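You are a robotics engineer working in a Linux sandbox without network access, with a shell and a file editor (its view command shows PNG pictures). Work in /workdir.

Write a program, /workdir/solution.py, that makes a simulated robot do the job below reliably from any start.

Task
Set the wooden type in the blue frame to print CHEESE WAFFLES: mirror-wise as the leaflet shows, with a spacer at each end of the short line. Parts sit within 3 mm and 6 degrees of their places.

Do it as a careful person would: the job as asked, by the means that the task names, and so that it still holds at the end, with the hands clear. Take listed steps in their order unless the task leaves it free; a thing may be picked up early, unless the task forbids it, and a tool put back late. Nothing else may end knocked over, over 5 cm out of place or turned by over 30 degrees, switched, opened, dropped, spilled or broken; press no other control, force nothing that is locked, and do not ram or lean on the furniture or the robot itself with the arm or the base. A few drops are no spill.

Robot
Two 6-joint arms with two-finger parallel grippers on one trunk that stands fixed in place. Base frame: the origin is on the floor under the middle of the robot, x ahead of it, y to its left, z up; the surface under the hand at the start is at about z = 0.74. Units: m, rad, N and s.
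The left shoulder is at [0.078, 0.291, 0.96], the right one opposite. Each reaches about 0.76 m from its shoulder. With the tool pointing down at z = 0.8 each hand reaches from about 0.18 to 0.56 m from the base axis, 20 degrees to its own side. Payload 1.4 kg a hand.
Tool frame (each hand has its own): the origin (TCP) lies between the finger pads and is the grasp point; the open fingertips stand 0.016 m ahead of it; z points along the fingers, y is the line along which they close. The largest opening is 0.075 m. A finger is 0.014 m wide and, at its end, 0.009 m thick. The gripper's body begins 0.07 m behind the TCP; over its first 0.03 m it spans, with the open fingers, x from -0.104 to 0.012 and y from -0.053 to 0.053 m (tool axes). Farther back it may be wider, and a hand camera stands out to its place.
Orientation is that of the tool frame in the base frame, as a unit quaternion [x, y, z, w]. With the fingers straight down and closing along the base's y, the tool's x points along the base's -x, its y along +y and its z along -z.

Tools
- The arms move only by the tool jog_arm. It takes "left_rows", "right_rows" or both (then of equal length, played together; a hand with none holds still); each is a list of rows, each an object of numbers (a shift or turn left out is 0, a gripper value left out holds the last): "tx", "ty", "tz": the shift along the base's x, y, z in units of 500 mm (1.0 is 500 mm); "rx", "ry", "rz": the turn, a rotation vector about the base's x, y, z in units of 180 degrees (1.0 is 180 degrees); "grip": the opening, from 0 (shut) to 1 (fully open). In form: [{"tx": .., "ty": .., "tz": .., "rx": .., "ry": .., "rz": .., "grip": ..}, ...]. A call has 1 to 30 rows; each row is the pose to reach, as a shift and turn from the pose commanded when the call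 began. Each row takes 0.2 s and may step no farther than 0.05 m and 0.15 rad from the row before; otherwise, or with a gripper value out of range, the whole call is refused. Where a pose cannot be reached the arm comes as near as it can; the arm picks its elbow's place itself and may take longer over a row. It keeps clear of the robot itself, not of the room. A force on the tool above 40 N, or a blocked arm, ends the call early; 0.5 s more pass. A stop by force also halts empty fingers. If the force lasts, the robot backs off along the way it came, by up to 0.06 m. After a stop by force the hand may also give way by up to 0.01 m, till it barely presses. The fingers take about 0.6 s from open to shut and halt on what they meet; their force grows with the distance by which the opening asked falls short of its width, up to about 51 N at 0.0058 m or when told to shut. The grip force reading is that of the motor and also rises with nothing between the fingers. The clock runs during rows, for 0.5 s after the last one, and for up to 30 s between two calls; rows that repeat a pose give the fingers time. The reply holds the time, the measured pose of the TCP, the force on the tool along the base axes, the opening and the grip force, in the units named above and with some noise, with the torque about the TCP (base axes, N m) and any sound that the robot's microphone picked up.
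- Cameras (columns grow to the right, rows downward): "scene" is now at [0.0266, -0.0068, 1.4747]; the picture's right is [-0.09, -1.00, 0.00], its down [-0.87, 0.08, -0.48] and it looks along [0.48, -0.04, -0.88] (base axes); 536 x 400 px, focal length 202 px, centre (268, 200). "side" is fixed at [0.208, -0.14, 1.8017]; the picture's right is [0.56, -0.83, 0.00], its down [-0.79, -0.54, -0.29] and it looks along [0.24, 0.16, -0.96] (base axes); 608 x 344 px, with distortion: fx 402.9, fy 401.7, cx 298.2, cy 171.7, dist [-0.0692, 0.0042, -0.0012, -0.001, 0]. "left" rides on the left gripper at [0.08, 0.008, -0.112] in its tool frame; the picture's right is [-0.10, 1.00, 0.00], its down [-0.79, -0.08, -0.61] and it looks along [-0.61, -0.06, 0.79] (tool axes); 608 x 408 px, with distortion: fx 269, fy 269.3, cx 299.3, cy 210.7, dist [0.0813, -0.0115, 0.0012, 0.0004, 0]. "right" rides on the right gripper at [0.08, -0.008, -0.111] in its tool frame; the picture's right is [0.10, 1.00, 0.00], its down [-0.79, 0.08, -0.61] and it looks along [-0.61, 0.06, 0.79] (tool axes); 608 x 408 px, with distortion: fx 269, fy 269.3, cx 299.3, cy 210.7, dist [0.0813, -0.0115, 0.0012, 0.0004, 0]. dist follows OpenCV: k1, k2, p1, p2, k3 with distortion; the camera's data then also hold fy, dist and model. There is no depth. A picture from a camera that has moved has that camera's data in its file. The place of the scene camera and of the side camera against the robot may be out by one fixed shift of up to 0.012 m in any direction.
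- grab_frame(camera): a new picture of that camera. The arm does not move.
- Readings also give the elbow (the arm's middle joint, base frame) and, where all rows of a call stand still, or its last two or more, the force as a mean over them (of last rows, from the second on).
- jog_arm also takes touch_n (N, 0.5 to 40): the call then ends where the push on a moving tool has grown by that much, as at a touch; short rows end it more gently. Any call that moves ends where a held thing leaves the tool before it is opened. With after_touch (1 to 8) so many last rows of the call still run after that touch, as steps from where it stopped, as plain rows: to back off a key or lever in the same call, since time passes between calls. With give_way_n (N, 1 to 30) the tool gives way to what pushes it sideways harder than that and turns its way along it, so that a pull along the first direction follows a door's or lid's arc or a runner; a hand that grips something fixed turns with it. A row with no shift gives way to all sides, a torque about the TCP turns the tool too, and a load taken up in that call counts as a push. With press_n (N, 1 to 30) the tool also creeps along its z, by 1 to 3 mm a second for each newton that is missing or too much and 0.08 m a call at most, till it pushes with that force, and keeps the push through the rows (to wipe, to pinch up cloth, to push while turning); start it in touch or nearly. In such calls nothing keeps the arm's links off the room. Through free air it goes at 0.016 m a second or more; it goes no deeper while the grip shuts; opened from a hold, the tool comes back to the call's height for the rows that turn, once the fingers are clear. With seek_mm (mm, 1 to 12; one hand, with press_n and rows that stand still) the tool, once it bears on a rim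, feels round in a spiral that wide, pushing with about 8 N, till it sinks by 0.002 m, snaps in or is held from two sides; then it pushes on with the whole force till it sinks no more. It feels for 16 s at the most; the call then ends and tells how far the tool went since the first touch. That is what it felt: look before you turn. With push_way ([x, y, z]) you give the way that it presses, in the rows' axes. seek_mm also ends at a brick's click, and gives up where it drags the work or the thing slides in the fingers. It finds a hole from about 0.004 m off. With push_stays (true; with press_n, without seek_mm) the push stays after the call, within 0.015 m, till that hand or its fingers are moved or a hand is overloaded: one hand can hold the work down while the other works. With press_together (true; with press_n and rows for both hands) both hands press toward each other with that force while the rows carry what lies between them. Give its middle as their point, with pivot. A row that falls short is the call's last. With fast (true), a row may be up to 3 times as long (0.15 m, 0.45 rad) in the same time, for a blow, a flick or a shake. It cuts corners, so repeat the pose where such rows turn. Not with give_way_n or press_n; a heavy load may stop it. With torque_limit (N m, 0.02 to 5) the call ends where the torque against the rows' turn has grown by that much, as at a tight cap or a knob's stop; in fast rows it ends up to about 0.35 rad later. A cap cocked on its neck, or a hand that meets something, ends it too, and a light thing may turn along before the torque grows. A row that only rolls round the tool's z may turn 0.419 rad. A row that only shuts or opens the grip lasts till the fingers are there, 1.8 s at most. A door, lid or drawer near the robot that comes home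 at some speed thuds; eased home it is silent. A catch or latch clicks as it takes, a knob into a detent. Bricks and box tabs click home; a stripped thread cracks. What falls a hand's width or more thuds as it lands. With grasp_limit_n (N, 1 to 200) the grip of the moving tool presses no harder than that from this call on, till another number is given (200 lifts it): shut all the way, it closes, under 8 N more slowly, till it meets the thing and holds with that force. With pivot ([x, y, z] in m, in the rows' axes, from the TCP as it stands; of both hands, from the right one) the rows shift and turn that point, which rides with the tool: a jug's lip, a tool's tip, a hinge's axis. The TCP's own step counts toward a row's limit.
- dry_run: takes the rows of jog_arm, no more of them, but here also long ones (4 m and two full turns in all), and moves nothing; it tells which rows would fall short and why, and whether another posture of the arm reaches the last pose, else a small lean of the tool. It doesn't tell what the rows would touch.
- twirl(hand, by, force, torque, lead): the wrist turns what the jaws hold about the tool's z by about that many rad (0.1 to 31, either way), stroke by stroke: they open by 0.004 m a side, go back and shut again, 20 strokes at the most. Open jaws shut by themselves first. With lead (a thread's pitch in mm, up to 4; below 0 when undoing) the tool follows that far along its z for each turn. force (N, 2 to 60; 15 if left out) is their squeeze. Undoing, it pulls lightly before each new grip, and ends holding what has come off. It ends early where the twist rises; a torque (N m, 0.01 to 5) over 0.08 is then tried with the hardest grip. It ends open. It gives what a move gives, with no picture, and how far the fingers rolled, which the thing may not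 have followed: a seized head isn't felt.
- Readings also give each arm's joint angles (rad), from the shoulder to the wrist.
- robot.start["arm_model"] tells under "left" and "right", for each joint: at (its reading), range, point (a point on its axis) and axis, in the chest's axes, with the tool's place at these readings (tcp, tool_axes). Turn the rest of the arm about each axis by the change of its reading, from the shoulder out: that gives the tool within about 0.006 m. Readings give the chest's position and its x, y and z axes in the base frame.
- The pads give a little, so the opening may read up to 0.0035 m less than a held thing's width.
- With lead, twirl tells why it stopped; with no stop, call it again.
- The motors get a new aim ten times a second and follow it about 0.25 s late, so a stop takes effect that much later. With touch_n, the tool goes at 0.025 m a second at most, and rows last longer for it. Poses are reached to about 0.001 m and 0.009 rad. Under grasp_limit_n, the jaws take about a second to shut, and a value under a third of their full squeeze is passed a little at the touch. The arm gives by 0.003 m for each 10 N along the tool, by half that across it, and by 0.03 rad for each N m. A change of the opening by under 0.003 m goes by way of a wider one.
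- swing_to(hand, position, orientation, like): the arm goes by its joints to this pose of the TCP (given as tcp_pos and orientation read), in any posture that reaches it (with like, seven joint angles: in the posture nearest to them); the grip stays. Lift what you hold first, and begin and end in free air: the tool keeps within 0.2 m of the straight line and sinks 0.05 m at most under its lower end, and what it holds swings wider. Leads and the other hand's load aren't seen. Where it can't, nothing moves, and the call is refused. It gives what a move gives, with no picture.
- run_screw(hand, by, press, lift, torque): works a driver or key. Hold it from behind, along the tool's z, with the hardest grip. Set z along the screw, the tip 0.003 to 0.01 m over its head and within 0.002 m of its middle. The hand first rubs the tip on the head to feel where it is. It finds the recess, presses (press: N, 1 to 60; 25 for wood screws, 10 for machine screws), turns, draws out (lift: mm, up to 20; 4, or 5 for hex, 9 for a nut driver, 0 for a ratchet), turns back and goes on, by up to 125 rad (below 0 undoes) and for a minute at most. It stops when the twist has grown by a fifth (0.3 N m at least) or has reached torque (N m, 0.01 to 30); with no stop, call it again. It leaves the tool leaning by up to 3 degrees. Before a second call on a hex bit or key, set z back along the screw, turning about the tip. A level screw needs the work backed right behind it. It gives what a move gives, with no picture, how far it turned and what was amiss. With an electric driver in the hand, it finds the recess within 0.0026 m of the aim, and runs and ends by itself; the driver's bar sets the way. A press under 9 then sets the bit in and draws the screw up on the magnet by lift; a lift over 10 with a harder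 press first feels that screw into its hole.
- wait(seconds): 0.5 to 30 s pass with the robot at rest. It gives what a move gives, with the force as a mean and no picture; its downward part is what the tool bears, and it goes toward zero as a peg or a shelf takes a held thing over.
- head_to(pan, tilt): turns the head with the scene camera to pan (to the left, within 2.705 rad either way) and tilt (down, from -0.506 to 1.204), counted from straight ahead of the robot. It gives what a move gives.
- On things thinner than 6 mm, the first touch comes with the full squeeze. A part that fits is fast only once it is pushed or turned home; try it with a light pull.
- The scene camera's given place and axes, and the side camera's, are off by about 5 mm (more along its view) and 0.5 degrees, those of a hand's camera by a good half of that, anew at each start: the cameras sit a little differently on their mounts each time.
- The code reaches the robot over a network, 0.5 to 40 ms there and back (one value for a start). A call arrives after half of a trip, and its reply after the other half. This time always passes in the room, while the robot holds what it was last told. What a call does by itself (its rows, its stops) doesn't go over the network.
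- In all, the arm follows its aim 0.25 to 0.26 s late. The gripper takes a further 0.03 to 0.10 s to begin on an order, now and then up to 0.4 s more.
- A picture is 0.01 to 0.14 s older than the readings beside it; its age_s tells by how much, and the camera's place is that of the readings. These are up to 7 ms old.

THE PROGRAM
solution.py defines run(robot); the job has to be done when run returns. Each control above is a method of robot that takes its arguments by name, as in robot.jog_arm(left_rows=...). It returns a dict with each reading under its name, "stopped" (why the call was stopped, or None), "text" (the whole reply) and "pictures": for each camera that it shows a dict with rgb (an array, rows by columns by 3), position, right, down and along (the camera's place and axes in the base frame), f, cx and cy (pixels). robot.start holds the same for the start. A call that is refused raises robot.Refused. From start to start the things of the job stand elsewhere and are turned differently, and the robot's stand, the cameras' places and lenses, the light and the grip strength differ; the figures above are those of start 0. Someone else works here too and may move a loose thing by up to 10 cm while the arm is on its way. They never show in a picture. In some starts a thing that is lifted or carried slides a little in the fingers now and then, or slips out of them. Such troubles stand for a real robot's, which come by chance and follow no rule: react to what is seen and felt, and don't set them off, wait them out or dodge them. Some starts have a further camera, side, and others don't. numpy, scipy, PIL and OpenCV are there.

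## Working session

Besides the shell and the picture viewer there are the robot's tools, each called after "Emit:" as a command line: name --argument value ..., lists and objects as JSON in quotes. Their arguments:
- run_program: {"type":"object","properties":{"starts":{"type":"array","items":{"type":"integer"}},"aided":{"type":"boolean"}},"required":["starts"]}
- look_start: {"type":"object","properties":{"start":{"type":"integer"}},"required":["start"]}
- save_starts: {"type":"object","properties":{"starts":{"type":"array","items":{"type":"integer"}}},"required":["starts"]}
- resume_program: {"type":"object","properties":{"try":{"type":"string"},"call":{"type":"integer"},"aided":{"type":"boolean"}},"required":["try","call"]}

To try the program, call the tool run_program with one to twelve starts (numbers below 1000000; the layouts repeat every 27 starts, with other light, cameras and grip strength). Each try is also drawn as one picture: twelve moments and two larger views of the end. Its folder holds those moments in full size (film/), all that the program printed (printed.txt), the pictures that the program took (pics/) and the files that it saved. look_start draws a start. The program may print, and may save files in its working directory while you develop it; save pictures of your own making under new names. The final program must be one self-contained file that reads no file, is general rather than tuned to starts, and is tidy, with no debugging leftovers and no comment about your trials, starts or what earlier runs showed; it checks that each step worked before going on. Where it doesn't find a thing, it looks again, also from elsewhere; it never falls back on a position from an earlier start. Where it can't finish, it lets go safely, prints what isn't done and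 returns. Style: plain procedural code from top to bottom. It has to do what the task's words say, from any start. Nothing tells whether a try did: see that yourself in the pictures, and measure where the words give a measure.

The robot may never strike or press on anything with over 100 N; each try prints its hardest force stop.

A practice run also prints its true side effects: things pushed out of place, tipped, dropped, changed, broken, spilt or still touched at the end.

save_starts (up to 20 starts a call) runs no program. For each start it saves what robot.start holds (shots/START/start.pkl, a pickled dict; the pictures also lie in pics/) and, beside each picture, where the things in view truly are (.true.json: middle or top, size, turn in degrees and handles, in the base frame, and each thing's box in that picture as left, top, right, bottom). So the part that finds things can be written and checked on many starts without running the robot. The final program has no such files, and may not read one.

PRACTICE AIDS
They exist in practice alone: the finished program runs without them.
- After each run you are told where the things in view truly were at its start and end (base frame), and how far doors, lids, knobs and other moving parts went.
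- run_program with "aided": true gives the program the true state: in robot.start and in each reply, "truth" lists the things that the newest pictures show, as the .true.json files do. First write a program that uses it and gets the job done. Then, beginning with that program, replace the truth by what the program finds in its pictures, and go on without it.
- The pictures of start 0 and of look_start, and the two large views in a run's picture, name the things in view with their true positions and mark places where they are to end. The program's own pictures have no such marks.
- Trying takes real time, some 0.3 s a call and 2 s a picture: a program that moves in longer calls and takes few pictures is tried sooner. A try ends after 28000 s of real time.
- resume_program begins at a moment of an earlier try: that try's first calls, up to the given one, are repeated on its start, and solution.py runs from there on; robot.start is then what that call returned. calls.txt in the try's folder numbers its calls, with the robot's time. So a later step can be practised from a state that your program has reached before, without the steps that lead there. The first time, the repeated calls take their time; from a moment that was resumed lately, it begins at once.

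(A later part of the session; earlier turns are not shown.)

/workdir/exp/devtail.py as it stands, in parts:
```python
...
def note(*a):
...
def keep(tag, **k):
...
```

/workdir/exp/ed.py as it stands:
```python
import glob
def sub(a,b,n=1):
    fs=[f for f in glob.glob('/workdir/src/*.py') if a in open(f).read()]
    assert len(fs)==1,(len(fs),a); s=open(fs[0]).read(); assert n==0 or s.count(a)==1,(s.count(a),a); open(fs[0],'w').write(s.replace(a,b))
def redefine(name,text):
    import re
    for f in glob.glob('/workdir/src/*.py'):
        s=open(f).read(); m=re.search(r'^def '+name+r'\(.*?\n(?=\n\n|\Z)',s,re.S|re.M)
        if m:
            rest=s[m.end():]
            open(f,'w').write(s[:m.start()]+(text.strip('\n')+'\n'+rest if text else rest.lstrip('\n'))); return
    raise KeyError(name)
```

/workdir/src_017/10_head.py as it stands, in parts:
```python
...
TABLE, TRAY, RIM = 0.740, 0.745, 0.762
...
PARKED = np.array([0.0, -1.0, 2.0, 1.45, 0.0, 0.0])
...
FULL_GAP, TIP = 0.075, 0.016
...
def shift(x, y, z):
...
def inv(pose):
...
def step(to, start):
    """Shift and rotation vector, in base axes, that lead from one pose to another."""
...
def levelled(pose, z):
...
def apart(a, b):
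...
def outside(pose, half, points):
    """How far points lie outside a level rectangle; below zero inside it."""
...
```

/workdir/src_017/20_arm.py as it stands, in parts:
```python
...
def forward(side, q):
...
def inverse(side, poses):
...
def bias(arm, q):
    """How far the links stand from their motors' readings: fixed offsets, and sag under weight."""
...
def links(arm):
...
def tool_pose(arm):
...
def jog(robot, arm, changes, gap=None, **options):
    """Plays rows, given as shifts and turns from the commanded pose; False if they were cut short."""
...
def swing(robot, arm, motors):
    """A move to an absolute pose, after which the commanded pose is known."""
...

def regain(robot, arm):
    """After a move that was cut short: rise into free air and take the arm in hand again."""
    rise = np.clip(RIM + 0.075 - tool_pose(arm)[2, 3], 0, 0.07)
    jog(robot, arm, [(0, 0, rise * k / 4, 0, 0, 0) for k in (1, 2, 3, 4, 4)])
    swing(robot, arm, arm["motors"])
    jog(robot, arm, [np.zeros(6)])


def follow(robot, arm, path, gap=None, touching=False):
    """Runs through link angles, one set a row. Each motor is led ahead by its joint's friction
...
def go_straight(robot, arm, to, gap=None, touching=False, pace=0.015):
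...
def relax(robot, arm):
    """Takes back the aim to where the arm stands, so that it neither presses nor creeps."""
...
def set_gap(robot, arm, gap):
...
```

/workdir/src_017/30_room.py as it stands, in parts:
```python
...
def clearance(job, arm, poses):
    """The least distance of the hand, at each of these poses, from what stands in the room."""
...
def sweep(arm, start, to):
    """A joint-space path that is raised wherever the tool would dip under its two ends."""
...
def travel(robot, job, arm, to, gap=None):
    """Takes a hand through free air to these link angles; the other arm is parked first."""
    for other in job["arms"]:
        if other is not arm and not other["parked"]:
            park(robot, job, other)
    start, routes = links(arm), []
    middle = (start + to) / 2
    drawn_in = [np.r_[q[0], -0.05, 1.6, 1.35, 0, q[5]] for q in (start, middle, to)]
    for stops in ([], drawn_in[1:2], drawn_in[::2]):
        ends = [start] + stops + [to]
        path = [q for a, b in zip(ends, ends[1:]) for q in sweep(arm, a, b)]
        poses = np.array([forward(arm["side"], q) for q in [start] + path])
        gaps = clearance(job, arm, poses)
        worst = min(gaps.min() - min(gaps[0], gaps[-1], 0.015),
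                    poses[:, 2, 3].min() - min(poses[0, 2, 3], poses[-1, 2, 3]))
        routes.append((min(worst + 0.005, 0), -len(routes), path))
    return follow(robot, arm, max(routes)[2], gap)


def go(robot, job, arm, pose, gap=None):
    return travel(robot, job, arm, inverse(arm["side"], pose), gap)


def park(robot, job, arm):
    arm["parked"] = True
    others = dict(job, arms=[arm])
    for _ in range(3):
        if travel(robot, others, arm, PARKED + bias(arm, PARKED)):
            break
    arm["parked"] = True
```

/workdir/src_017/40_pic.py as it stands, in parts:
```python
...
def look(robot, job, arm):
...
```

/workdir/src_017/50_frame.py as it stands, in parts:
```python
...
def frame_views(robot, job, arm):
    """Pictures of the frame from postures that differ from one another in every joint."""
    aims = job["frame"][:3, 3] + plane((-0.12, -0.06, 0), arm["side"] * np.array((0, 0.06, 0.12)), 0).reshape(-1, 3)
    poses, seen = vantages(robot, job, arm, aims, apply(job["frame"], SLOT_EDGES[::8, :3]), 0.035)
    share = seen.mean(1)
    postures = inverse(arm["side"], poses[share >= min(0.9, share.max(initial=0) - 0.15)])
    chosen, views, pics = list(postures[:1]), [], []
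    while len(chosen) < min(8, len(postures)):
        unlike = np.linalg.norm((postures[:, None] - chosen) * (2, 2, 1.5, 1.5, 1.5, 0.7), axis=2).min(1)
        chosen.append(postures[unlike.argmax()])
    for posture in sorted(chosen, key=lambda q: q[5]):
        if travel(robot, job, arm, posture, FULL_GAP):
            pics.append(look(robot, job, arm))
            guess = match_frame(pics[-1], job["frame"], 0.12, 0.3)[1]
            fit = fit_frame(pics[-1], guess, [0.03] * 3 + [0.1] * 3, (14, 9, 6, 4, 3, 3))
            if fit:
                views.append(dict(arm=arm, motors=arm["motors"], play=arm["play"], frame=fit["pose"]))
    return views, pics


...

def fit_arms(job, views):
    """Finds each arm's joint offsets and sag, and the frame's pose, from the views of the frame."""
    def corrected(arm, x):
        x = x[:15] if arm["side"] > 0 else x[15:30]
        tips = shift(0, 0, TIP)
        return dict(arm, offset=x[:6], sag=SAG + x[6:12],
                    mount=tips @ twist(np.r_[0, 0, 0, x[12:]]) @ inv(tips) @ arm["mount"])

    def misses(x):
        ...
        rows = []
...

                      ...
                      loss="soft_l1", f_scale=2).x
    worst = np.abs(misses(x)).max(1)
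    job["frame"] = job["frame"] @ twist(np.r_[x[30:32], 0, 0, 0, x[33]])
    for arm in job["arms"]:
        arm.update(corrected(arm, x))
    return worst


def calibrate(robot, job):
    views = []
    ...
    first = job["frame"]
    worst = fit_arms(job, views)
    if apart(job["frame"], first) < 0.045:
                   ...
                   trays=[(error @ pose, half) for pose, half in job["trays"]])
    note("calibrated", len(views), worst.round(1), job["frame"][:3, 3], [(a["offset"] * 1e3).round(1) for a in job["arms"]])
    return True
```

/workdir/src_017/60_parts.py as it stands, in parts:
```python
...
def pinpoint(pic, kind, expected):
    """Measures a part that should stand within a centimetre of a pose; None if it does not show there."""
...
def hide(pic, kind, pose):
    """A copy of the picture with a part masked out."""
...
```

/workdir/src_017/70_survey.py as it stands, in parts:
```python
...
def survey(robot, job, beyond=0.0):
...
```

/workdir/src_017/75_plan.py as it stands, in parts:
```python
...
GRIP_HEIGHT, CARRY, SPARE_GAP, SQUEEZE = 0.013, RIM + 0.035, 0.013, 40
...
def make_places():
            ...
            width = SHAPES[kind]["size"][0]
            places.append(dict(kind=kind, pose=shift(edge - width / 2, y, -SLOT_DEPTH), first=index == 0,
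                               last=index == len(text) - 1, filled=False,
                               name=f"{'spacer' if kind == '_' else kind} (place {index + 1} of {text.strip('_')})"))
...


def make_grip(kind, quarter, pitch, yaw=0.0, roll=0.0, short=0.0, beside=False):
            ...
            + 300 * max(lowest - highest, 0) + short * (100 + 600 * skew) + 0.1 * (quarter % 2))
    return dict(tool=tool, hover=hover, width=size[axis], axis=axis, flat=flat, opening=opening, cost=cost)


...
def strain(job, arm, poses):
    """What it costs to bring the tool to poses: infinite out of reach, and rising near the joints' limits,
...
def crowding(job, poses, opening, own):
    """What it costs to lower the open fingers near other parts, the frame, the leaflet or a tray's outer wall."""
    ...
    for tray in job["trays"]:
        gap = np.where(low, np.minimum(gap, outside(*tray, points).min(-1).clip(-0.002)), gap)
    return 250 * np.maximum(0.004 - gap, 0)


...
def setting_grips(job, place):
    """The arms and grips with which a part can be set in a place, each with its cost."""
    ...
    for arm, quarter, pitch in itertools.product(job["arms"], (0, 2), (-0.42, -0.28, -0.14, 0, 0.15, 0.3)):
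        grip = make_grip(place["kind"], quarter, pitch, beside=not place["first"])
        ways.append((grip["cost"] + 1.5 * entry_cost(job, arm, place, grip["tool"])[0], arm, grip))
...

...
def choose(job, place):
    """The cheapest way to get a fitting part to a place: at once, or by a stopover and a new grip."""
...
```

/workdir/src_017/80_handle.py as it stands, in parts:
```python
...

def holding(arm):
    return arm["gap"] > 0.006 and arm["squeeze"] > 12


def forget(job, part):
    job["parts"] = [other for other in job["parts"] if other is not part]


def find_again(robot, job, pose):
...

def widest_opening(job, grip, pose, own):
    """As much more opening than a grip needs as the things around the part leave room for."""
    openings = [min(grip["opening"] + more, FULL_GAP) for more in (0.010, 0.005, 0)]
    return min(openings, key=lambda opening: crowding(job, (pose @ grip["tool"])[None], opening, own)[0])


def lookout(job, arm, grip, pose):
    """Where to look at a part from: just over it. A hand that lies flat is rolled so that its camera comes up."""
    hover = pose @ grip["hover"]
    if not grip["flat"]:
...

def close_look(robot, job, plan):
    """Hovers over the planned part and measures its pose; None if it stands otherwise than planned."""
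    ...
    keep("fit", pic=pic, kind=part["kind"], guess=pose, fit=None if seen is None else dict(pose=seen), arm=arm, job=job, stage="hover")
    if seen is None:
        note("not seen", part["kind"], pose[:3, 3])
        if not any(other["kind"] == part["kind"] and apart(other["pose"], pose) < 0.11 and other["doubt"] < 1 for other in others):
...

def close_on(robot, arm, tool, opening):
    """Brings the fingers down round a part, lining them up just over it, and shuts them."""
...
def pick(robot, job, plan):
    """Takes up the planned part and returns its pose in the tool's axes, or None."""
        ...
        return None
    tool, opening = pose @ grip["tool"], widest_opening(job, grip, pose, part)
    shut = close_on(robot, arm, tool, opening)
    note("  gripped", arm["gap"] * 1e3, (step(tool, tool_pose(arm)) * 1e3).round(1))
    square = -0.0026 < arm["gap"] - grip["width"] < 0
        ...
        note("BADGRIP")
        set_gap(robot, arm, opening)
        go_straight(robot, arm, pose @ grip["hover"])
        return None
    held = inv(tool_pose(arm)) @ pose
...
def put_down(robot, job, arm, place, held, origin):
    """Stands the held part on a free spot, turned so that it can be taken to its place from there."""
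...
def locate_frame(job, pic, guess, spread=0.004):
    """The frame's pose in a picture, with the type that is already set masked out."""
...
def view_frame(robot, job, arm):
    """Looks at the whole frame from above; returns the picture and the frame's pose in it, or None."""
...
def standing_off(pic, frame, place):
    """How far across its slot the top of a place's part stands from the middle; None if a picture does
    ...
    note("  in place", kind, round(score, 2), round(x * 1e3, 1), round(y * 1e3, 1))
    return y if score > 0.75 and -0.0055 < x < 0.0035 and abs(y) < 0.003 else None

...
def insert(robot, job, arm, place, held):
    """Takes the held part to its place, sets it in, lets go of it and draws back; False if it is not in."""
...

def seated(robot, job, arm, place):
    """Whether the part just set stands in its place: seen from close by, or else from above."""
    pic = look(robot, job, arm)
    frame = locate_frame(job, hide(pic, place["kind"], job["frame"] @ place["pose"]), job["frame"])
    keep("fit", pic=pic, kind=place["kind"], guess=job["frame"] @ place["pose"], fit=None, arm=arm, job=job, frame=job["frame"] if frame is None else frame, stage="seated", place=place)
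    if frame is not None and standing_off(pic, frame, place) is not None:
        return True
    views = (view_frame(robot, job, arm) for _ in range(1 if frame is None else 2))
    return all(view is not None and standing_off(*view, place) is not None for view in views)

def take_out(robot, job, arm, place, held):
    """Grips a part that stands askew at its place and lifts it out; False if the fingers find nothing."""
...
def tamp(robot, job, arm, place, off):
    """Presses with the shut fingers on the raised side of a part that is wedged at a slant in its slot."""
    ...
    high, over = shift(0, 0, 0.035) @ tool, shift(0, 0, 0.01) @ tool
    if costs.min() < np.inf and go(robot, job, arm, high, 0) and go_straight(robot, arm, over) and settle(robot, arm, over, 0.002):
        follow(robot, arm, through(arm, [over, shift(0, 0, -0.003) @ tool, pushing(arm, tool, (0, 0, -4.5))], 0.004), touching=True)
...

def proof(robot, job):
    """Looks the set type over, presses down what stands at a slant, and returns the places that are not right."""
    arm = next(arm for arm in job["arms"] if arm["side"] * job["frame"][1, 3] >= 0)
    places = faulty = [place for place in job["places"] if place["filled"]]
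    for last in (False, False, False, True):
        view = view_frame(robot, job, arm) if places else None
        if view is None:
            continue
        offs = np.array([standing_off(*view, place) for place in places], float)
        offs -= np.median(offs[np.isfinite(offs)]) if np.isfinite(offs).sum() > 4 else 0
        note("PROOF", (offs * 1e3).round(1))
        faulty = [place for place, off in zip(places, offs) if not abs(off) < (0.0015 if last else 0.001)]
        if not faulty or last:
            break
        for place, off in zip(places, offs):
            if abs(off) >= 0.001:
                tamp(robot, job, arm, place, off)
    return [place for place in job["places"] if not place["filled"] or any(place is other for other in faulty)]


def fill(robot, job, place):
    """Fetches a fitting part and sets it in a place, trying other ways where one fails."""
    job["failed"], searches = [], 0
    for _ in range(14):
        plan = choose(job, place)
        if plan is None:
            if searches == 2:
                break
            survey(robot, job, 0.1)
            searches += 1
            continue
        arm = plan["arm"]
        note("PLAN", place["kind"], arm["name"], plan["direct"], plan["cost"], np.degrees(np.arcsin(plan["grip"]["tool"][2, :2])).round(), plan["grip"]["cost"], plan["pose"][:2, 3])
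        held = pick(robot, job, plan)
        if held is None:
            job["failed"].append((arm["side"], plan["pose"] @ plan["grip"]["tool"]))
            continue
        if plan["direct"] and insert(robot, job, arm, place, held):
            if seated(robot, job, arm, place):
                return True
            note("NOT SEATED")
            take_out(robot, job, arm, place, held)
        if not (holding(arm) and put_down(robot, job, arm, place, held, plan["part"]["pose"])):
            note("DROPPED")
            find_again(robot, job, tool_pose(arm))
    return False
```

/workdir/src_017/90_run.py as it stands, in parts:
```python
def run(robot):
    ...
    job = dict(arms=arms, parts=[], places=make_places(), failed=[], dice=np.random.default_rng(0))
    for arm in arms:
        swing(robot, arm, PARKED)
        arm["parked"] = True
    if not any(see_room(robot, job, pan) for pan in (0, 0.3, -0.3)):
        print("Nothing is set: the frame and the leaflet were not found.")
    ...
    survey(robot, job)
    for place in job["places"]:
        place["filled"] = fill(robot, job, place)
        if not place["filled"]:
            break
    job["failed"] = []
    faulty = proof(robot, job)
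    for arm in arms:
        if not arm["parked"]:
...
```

```bash
cd /workdir; cat > /tmp/e1.py <<'E'
from ed import *
# the other arm's command is reset by a stop too
redefine('regain','''
def regain(robot, arm):
    """After a move that was cut short: rise into free air and take both arms in hand again."""
    rise = np.clip(RIM + 0.075 - tool_pose(arm)[2, 3], 0, 0.07)
    jog(robot, arm, [(0, 0, rise * k / 4, 0, 0, 0) for k in (1, 2, 3, 4, 4)])
    for each in (arm["other"], arm):
        swing(robot, each, each["motors"])
    jog(robot, arm, [np.zeros(6)])
''')
sub('''    for arm in arms:
        swing(robot, arm, PARKED)
        arm["parked"] = True
''','''    for arm, other in zip(arms, arms[::-1]):
        swing(robot, arm, PARKED)
        arm.update(parked=True, other=other)
''')
sub('''    for other in job["arms"]:
        if other is not arm and not other["parked"]:
            park(robot, job, other)
    start, routes''','''    park(robot, job, arm["other"])
    start, routes''')
redefine('park','''
def park(robot, job, arm):
    for _ in range(3):
        if not arm["parked"]:
            arm["parked"] = follow(robot, arm, route(job, arm, PARKED + bias(arm, PARKED)))
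    arm["parked"] = True
''')
redefine('travel','''
def route(job, arm, to):
    """The most direct path through free air to these link angles."""
    start, routes = links(arm), []
    middle = (start + to) / 2
    drawn_in = [np.r_[q[0], -0.05, 1.6, 1.35, 0, q[5]] for q in (start, middle, to)]
    for stops in ([], drawn_in[1:2], drawn_in[::2]):
        ends = [start] + stops + [to]
        path = [q for a, b in zip(ends, ends[1:]) for q in sweep(arm, a, b)]
        poses = np.array([forward(arm["side"], q) for q in [start] + path])
        gaps = clearance(job, arm, poses)
        worst = min(gaps.min() - min(gaps[0], gaps[-1], 0.015),
                    poses[:, 2, 3].min() - min(poses[0, 2, 3], poses[-1, 2, 3]))
        routes.append((min(worst + 0.005, 0), -len(routes), path))
    return max(routes)[2]
''')
redefine('go','''
def go(robot, job, arm, pose, gap=None):
    """Takes a hand through free air to a pose; the other arm is parked first."""
    park(robot, job, arm["other"])
    return follow(robot, arm, route(job, arm, inverse(arm["side"], pose)), gap)
''')
sub('if travel(robot, job, arm, posture, FULL_GAP):','if go(robot, job, arm, forward(arm["side"], posture), FULL_GAP):')
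sub('''    for arm in arms:
        if not arm["parked"]:
            park(robot, job, arm)
''','''    for arm in arms:
        park(robot, job, arm)
''')
# places know their line
sub('''last=index == len(text) - 1, filled=False,''','''last=index == len(text) - 1, line=text, index=index, filled=False,''')
sub('''first=index == 0,
                               last=index == len(text) - 1, line=text, index=index, filled=False,''','''line=text, index=index,
                               last=index == len(text) - 1, filled=False,''')
sub('beside=not place["first"])','beside=place["index"] > 0)')
sub('''    return dict(tool=tool, hover=hover, width=size[axis], axis=axis, flat=flat, opening=opening, cost=cost)''',
'''    return dict(tool=tool, hover=hover, width=size[axis], axis=axis, flat=flat, opening=opening, cost=cost,
                leeway=0.004 if kind == "_" else 0.007)''')
sub('outside(*tray, points).min(-1).clip(-0.002)','(outside(*tray, points).min(-1) - 0.005).clip(-0.002)')
redefine('settle','''
def settle(robot, arm, pose, tolerance, tries):
    """Moves on till the joints' readings put the tool at a pose."""
    for _ in range(tries):
        miss = step(pose, tool_pose(arm))
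        note("   settle", (miss * 1e3).round(1))
        if np.abs(miss[:3]).max() < tolerance:
            break
        if not go_straight(robot, arm, pose):
            return False
    return True
''')
redefine('widest_opening','''
def widest_opening(job, grip, pose, own):
    """As much more opening than a grip needs as the things around the part leave room for."""
    for more in (0.010, 0.005):
        opening = min(grip["opening"] + more, FULL_GAP)
        if crowding(job, (pose @ grip["tool"])[None], opening, own)[0] == 0:
            return opening
    return grip["opening"]
''')
redefine('close_on','''
def reach_round(robot, arm, tool, opening, leeway):
    """Lines the open fingers up just over a part and lowers them; False if they stop too high."""
    over = shift(0, 0, 0.017) @ tool
    return (go_straight(robot, arm, over, opening, pace=0.012) and settle(robot, arm, over, 0.003, 2)
            and go_straight(robot, arm, tool, pace=0.008) and step(tool, tool_pose(arm))[2] > -0.007
            and settle(robot, arm, tool, 0.002, 5) and step(tool, tool_pose(arm))[2] > -leeway)


def close_on(robot, arm, grip, pose, opening):
    """Shuts the fingers on a part. Where something beside it stops them, they come down less wide."""
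    tool = pose @ grip["tool"]
    if not reach_round(robot, arm, tool, opening, grip["leeway"]):
        note("  blocked", (step(tool, tool_pose(arm)) * 1e3).round(1))
        if not (rise(robot, arm, 0.01) and reach_round(robot, arm, tool, grip["opening"] - 0.006, grip["leeway"])):
            note("  blocked again", (step(tool, tool_pose(arm)) * 1e3).round(1))
            return False
    if not relax(robot, arm):
        return False
    if jog(robot, arm, [np.zeros(6)], 0, grasp_limit_n=SQUEEZE) and jog(robot, arm, [np.zeros(6)] * 2):
        return holding(arm)
    jog(robot, arm, [np.zeros(6)], opening)
    regain(robot, arm)
    return False
''')
sub('''    tool, opening = pose @ grip["tool"], widest_opening(job, grip, pose, part)
    shut = close_on(robot, arm, tool, opening)
    note("  gripped", arm["gap"] * 1e3, (step(tool, tool_pose(arm)) * 1e3).round(1))''','''    opening = widest_opening(job, grip, pose, part)
    shut = close_on(robot, arm, grip, pose, opening)
    note("  gripped", arm["gap"] * 1e3, (step(pose @ grip["tool"], tool_pose(arm)) * 1e3).round(1))''')
sub('''        set_gap(robot, arm, opening)
        go_straight(robot, arm, pose @ grip["hover"])
        return None''','''        let_go(robot, arm, opening)
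        go_straight(robot, arm, pose @ grip["hover"])
        return None''')
sub('''def holding(arm):
    return arm["gap"] > 0.006 and arm["squeeze"] > 12
''','''def holding(arm):
    return arm["gap"] > 0.006 and arm["squeeze"] > 12


def let_go(robot, arm, opening):
    if holding(arm) or arm["gap"] < 0.006:
        set_gap(robot, arm, opening)
''')
sub('settle(robot, arm, over, 0.002):','settle(robot, arm, over, 0.002, 3):')
# a second look at spacers
sub('''def close_look(robot, job, plan):''','''def stays_put(robot, job, arm, pose):
    """Looks at a spacer again from one side: a gleam that only looks like one does not keep its place."""
    right = (tool_pose(arm) @ arm["mount"])[:3, 0] * (0.03, 0.03, 0)
    asides = np.array([shift(*way * right + (0, 0, 0.005)) @ tool_pose(arm) for way in (1, -1)])
    costs = strain(job, arm, asides)
    if costs.min() == np.inf or not go_straight(robot, arm, asides[costs.argmin()]):
        return costs.min() == np.inf
    again = pinpoint(look(robot, job, arm), "_", pose)
    return again is not None and apart(again, pose) < 0.005


def close_look(robot, job, plan):''')
sub('''    if seen is None:
        note("not seen"''','''    if seen is None or part["kind"] == "_" and not stays_put(robot, job, arm, levelled(seen, pose[2, 3])):
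        note("not seen"''')
sub('-0.0055 < x < 0.0035','-0.0085 < x < 0.0035')
redefine('seated','''
def seated(robot, job, arm, place):
    """Whether the part just set shows in its place from close by."""
    pic = look(robot, job, arm)
    frame = locate_frame(job, hide(pic, place["kind"], job["frame"] @ place["pose"]), job["frame"])
    keep("fit", pic=pic, kind=place["kind"], guess=job["frame"] @ place["pose"], fit=None, arm=arm, job=job, frame=job["frame"] if frame is None else frame, stage="seated", place=place)
    return frame is not None and standing_off(pic, frame, place) is not None
''')
redefine('take_out','')
redefine('proof','''
def proof(robot, job):
    """Looks the set type over, presses down what stands at a slant, and returns the places that are not right."""
    arm = next(arm for arm in job["arms"] if arm["side"] * job["frame"][1, 3] >= 0)
    places = [place for place in job["places"] if place["filled"]]
    faulty = np.ones(len(places), bool)
    for last in (False, False, False, True):
        view = view_frame(robot, job, arm) if faulty.any() else None
        if view is None:
            continue
        offs = np.array([standing_off(*view, place) for place in places], float)
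        offs -= np.median(offs[np.isfinite(offs)]) if np.isfinite(offs).sum() > 4 else 0
        note("PROOF", (offs * 1e3).round(1))
        faulty &= ~(np.abs(offs) < (0.0015 if last else 0.001))
        for index in np.flatnonzero(faulty & np.isfinite(offs) & (not last)):
            tamp(robot, job, arm, places[index], offs[index])
    return [places[index] for index in np.flatnonzero(faulty)]


def take_out(robot, job, place):
    """Grips whatever stands askew at a place, and stands it on the table again."""
    place["filled"] = False
    _, arm, grip = min(setting_grips(job, place), key=lambda way: way[0])
    pose, opening = job["frame"] @ place["pose"] @ shift(-0.003, 0, 0.001), grip["opening"] + 0.011
    note("TAKE OUT", place["name"])
    shut = go(robot, job, arm, pose @ grip["hover"], opening) and close_on(robot, arm, grip, pose, opening)
    held = inv(tool_pose(arm)) @ pose
    if not shut:
        let_go(robot, arm, opening)
    rise(robot, arm, 0.045)
    if not (shut and put_down(robot, job, arm, place, held, pose)):
        find_again(robot, job, tool_pose(arm))


def clear(robot, job, faulty):
    """Empties each line from its end back to the last part that sits right."""
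    for place in job["places"][::-1]:
        if place["filled"] and any(other["line"] == place["line"] and other["index"] <= place["index"] for other in faulty):
            take_out(robot, job, place)
            faulty = proof(robot, job)
''')
redefine('fill','''
def fill(robot, job, place):
    """Fetches a fitting part and sets it in a place, trying other ways where one fails. True if it shows there."""
    for _ in range(7):
        plan = choose(job, place)
        if plan is None:
            survey(robot, job, 0.1)
            plan = choose(job, place)
        if plan is None:
            break
        arm = plan["arm"]
        note("PLAN", place["kind"], arm["name"], plan["direct"], plan["cost"], np.degrees(np.arcsin(plan["grip"]["tool"][2, :2])).round(), plan["grip"]["cost"], plan["pose"][:2, 3])
        held = pick(robot, job, plan)
        if held is None:
            job["failed"].append((arm["side"], plan["pose"] @ plan["grip"]["tool"]))
        elif plan["direct"] and insert(robot, job, arm, place, held):
            place["filled"] = True
            return seated(robot, job, arm, place)
        elif not (holding(arm) and put_down(robot, job, arm, place, held, plan["part"]["pose"])):
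            note("DROPPED")
            find_again(robot, job, tool_pose(arm))
    return False


def set_lines(robot, job):
    """Fills the places in their order. After any trouble, and at the end, the type is looked over and what
    does not sit right is set anew. Returns the places that are not right."""
    faulty = []
    for _ in range(8):
        clear(robot, job, faulty)
        for place in job["places"]:
            if not place["filled"]:
                if not fill(robot, job, place):
                    note("TROUBLE")
                    break
                job["failed"] = []
        faulty = proof(robot, job)
        unset = [place for place in job["places"] if not place["filled"]]
        if not faulty + unset:
            break
    return faulty + unset
''')
sub('''    for place in job["places"]:
        place["filled"] = fill(robot, job, place)
        if not place["filled"]:
            break
    job["failed"] = []
    faulty = proof(robot, job)
''','''    faulty = set_lines(robot, job)
''')
E
PYTHONPATH=exp python3 /tmp/e1.py && cat src/90_run.py && grep -n "travel" src/*.py exp/t_plan.py; cat build.py
```

```text
def run(robot):
    arms = [make_arm(robot, "left", 1), make_arm(robot, "right", -1)]
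    job = dict(arms=arms, parts=[], places=make_places(), failed=[], dice=np.random.default_rng(0))
    for arm, other in zip(arms, arms[::-1]):
        swing(robot, arm, PARKED)
        arm.update(parked=True, other=other)
    if not any(see_room(robot, job, pan) for pan in (0, 0.3, -0.3)):
        print("Nothing is set: the frame and the leaflet were not found.")
        return
    if not any(calibrate(robot, job) for _ in range(2)):
        print("Nothing is set: the hands' cameras could not make out the frame.")
        return
    survey(robot, job)
    faulty = set_lines(robot, job)
    for arm in arms:
        park(robot, job, arm)
    if faulty:
        print("Not set, or not seen to sit right:", ", ".join(place["name"] for place in faulty))
    else:
        print("Both lines are set.")
import glob,sys,re
src=''.join(open(f).read() for f in sorted(glob.glob('/workdir/src/[0-9]*.py')))
if sys.argv[1]=='dev': src+=open('/workdir/exp/devtail.py').read()
else: src=''.join(l for l in src.splitlines(True) if not re.match(r'\s*(note|keep)\(',l) and not l.rstrip().endswith('# dev'))
src=re.sub(r'\n{4,}','\n\n\n',src)
open(sys.argv[2] if len(sys.argv)>2 else '/workdir/solution.py','w').write(src); compile(src,'s','exec'); print(src.count('\n'),'lines')
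```

```bash
cd /workdir; cat > /tmp/e2.py <<'E'
from ed import *
redefine('let_go','')
sub('''    if not relax(robot, arm):
        return False
    if jog(robot, arm, [np.zeros(6)], 0, grasp_limit_n=SQUEEZE) and jog(robot, arm, [np.zeros(6)] * 2):
        return holding(arm)
    jog(robot, arm, [np.zeros(6)], opening)
''','''    if (relax(robot, arm) and jog(robot, arm, [np.zeros(6)], 0, grasp_limit_n=SQUEEZE)
            and jog(robot, arm, [np.zeros(6)] * 2) and holding(arm)):
        return True
    jog(robot, arm, [np.zeros(6)], max(grip["opening"], arm["gap"] + 0.006))
''')
sub('''        let_go(robot, arm, opening)
        go_straight(robot, arm, pose @ grip["hover"])
        return None''','''        if shut:
            set_gap(robot, arm, arm["gap"] + SPARE_GAP)
        go_straight(robot, arm, pose @ grip["hover"])
        return None''')
sub('''    opening = widest_opening(job, grip, pose, part)
    shut = close_on(robot, arm, grip, pose, opening)
''','''    shut = close_on(robot, arm, grip, pose, widest_opening(job, grip, pose, part))
''')
sub('''    if not shut:
        let_go(robot, arm, opening)
    rise(robot, arm, 0.045)''','''    rise(robot, arm, 0.045)''')
sub('''    faulty = np.ones(len(places), bool)
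    for last in (False, False, False, True):
        view = view_frame(robot, job, arm) if faulty.any() else None
        if view is None:
            continue
''','''    faulty, seen = np.ones(len(places), bool), False
    for last in (False, False, False, True):
        view = view_frame(robot, job, arm) if faulty.any() else None
        if view is None:
            continue
''')
sub('''        faulty &= ~(np.abs(offs) < (0.0015 if last else 0.001))
''','''        faulty, seen = faulty & ~(np.abs(offs) < (0.0015 if last else 0.001)), True
''')
sub('np.flatnonzero(faulty)]','np.flatnonzero(faulty & seen)]')
sub('''    worst = np.abs(misses(x)).max(1)
''','''    note("worst", np.abs(misses(x)).max(1).round(1))
''')
sub('''        arm.update(corrected(arm, x))
    return worst
''','''        arm.update(corrected(arm, x))
''')
sub('worst = fit_arms(job, views)','fit_arms(job, views)')
sub('len(views), worst.round(1), ','len(views), ')
E
PYTHONPATH=exp python3 /tmp/e2.py; cat bx.sh; cat > exp/x20.py <<'E'

# fault injection: once in the second line, the A is declared faulty; later the L is declared slanted once
_so, _INJ = standing_off, dict(out=0, tamp=0)
_to = take_out
def take_out(robot, job, place):
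    if place["kind"] == "A": _INJ["out"] = 2
    return _to(robot, job, place)
def standing_off(pic, frame, place):
    y = _so(pic, frame, place)
    if place["line"] == "WAFFLES" and place["index"] == 2 and _INJ["out"] == 0:
        _INJ["out"] = 1
        return None
    if place["kind"] == "A" and _INJ["out"] == 1:
        return None
    if place["kind"] == "H" and _INJ["out"] == 1 and _INJ["tamp"] == 0 and y is not None:
        _INJ["tamp"] = 1
        return y + 0.002
    return y
E
```

```text
#!/bin/bash
# build an experiment: sources + exp/$1.py (overrides run) + recorder
cat src/[0-9]*.py exp/$1.py exp/devtail.py > solution.py; python3 -c "compile(open('solution.py').read(),'s','exec')"
```

```bash
cd /workdir; ./bx.sh x20; cd exp; timeout 300 python3 t_plan.py 16 | tail -20
```

```text
16 26 _:l-11>r17 C:r-11>r9 H:r0 E:l0 E:l0 S:r0 E:r0>r0 _:r17s-3r-9(4.3)>r0 W:l0(4.2)>r17(3.3) A:r17 F:r9 F:l-23>r0 L:r0 E:r0r9(3.6)>r0 S:r-16
```

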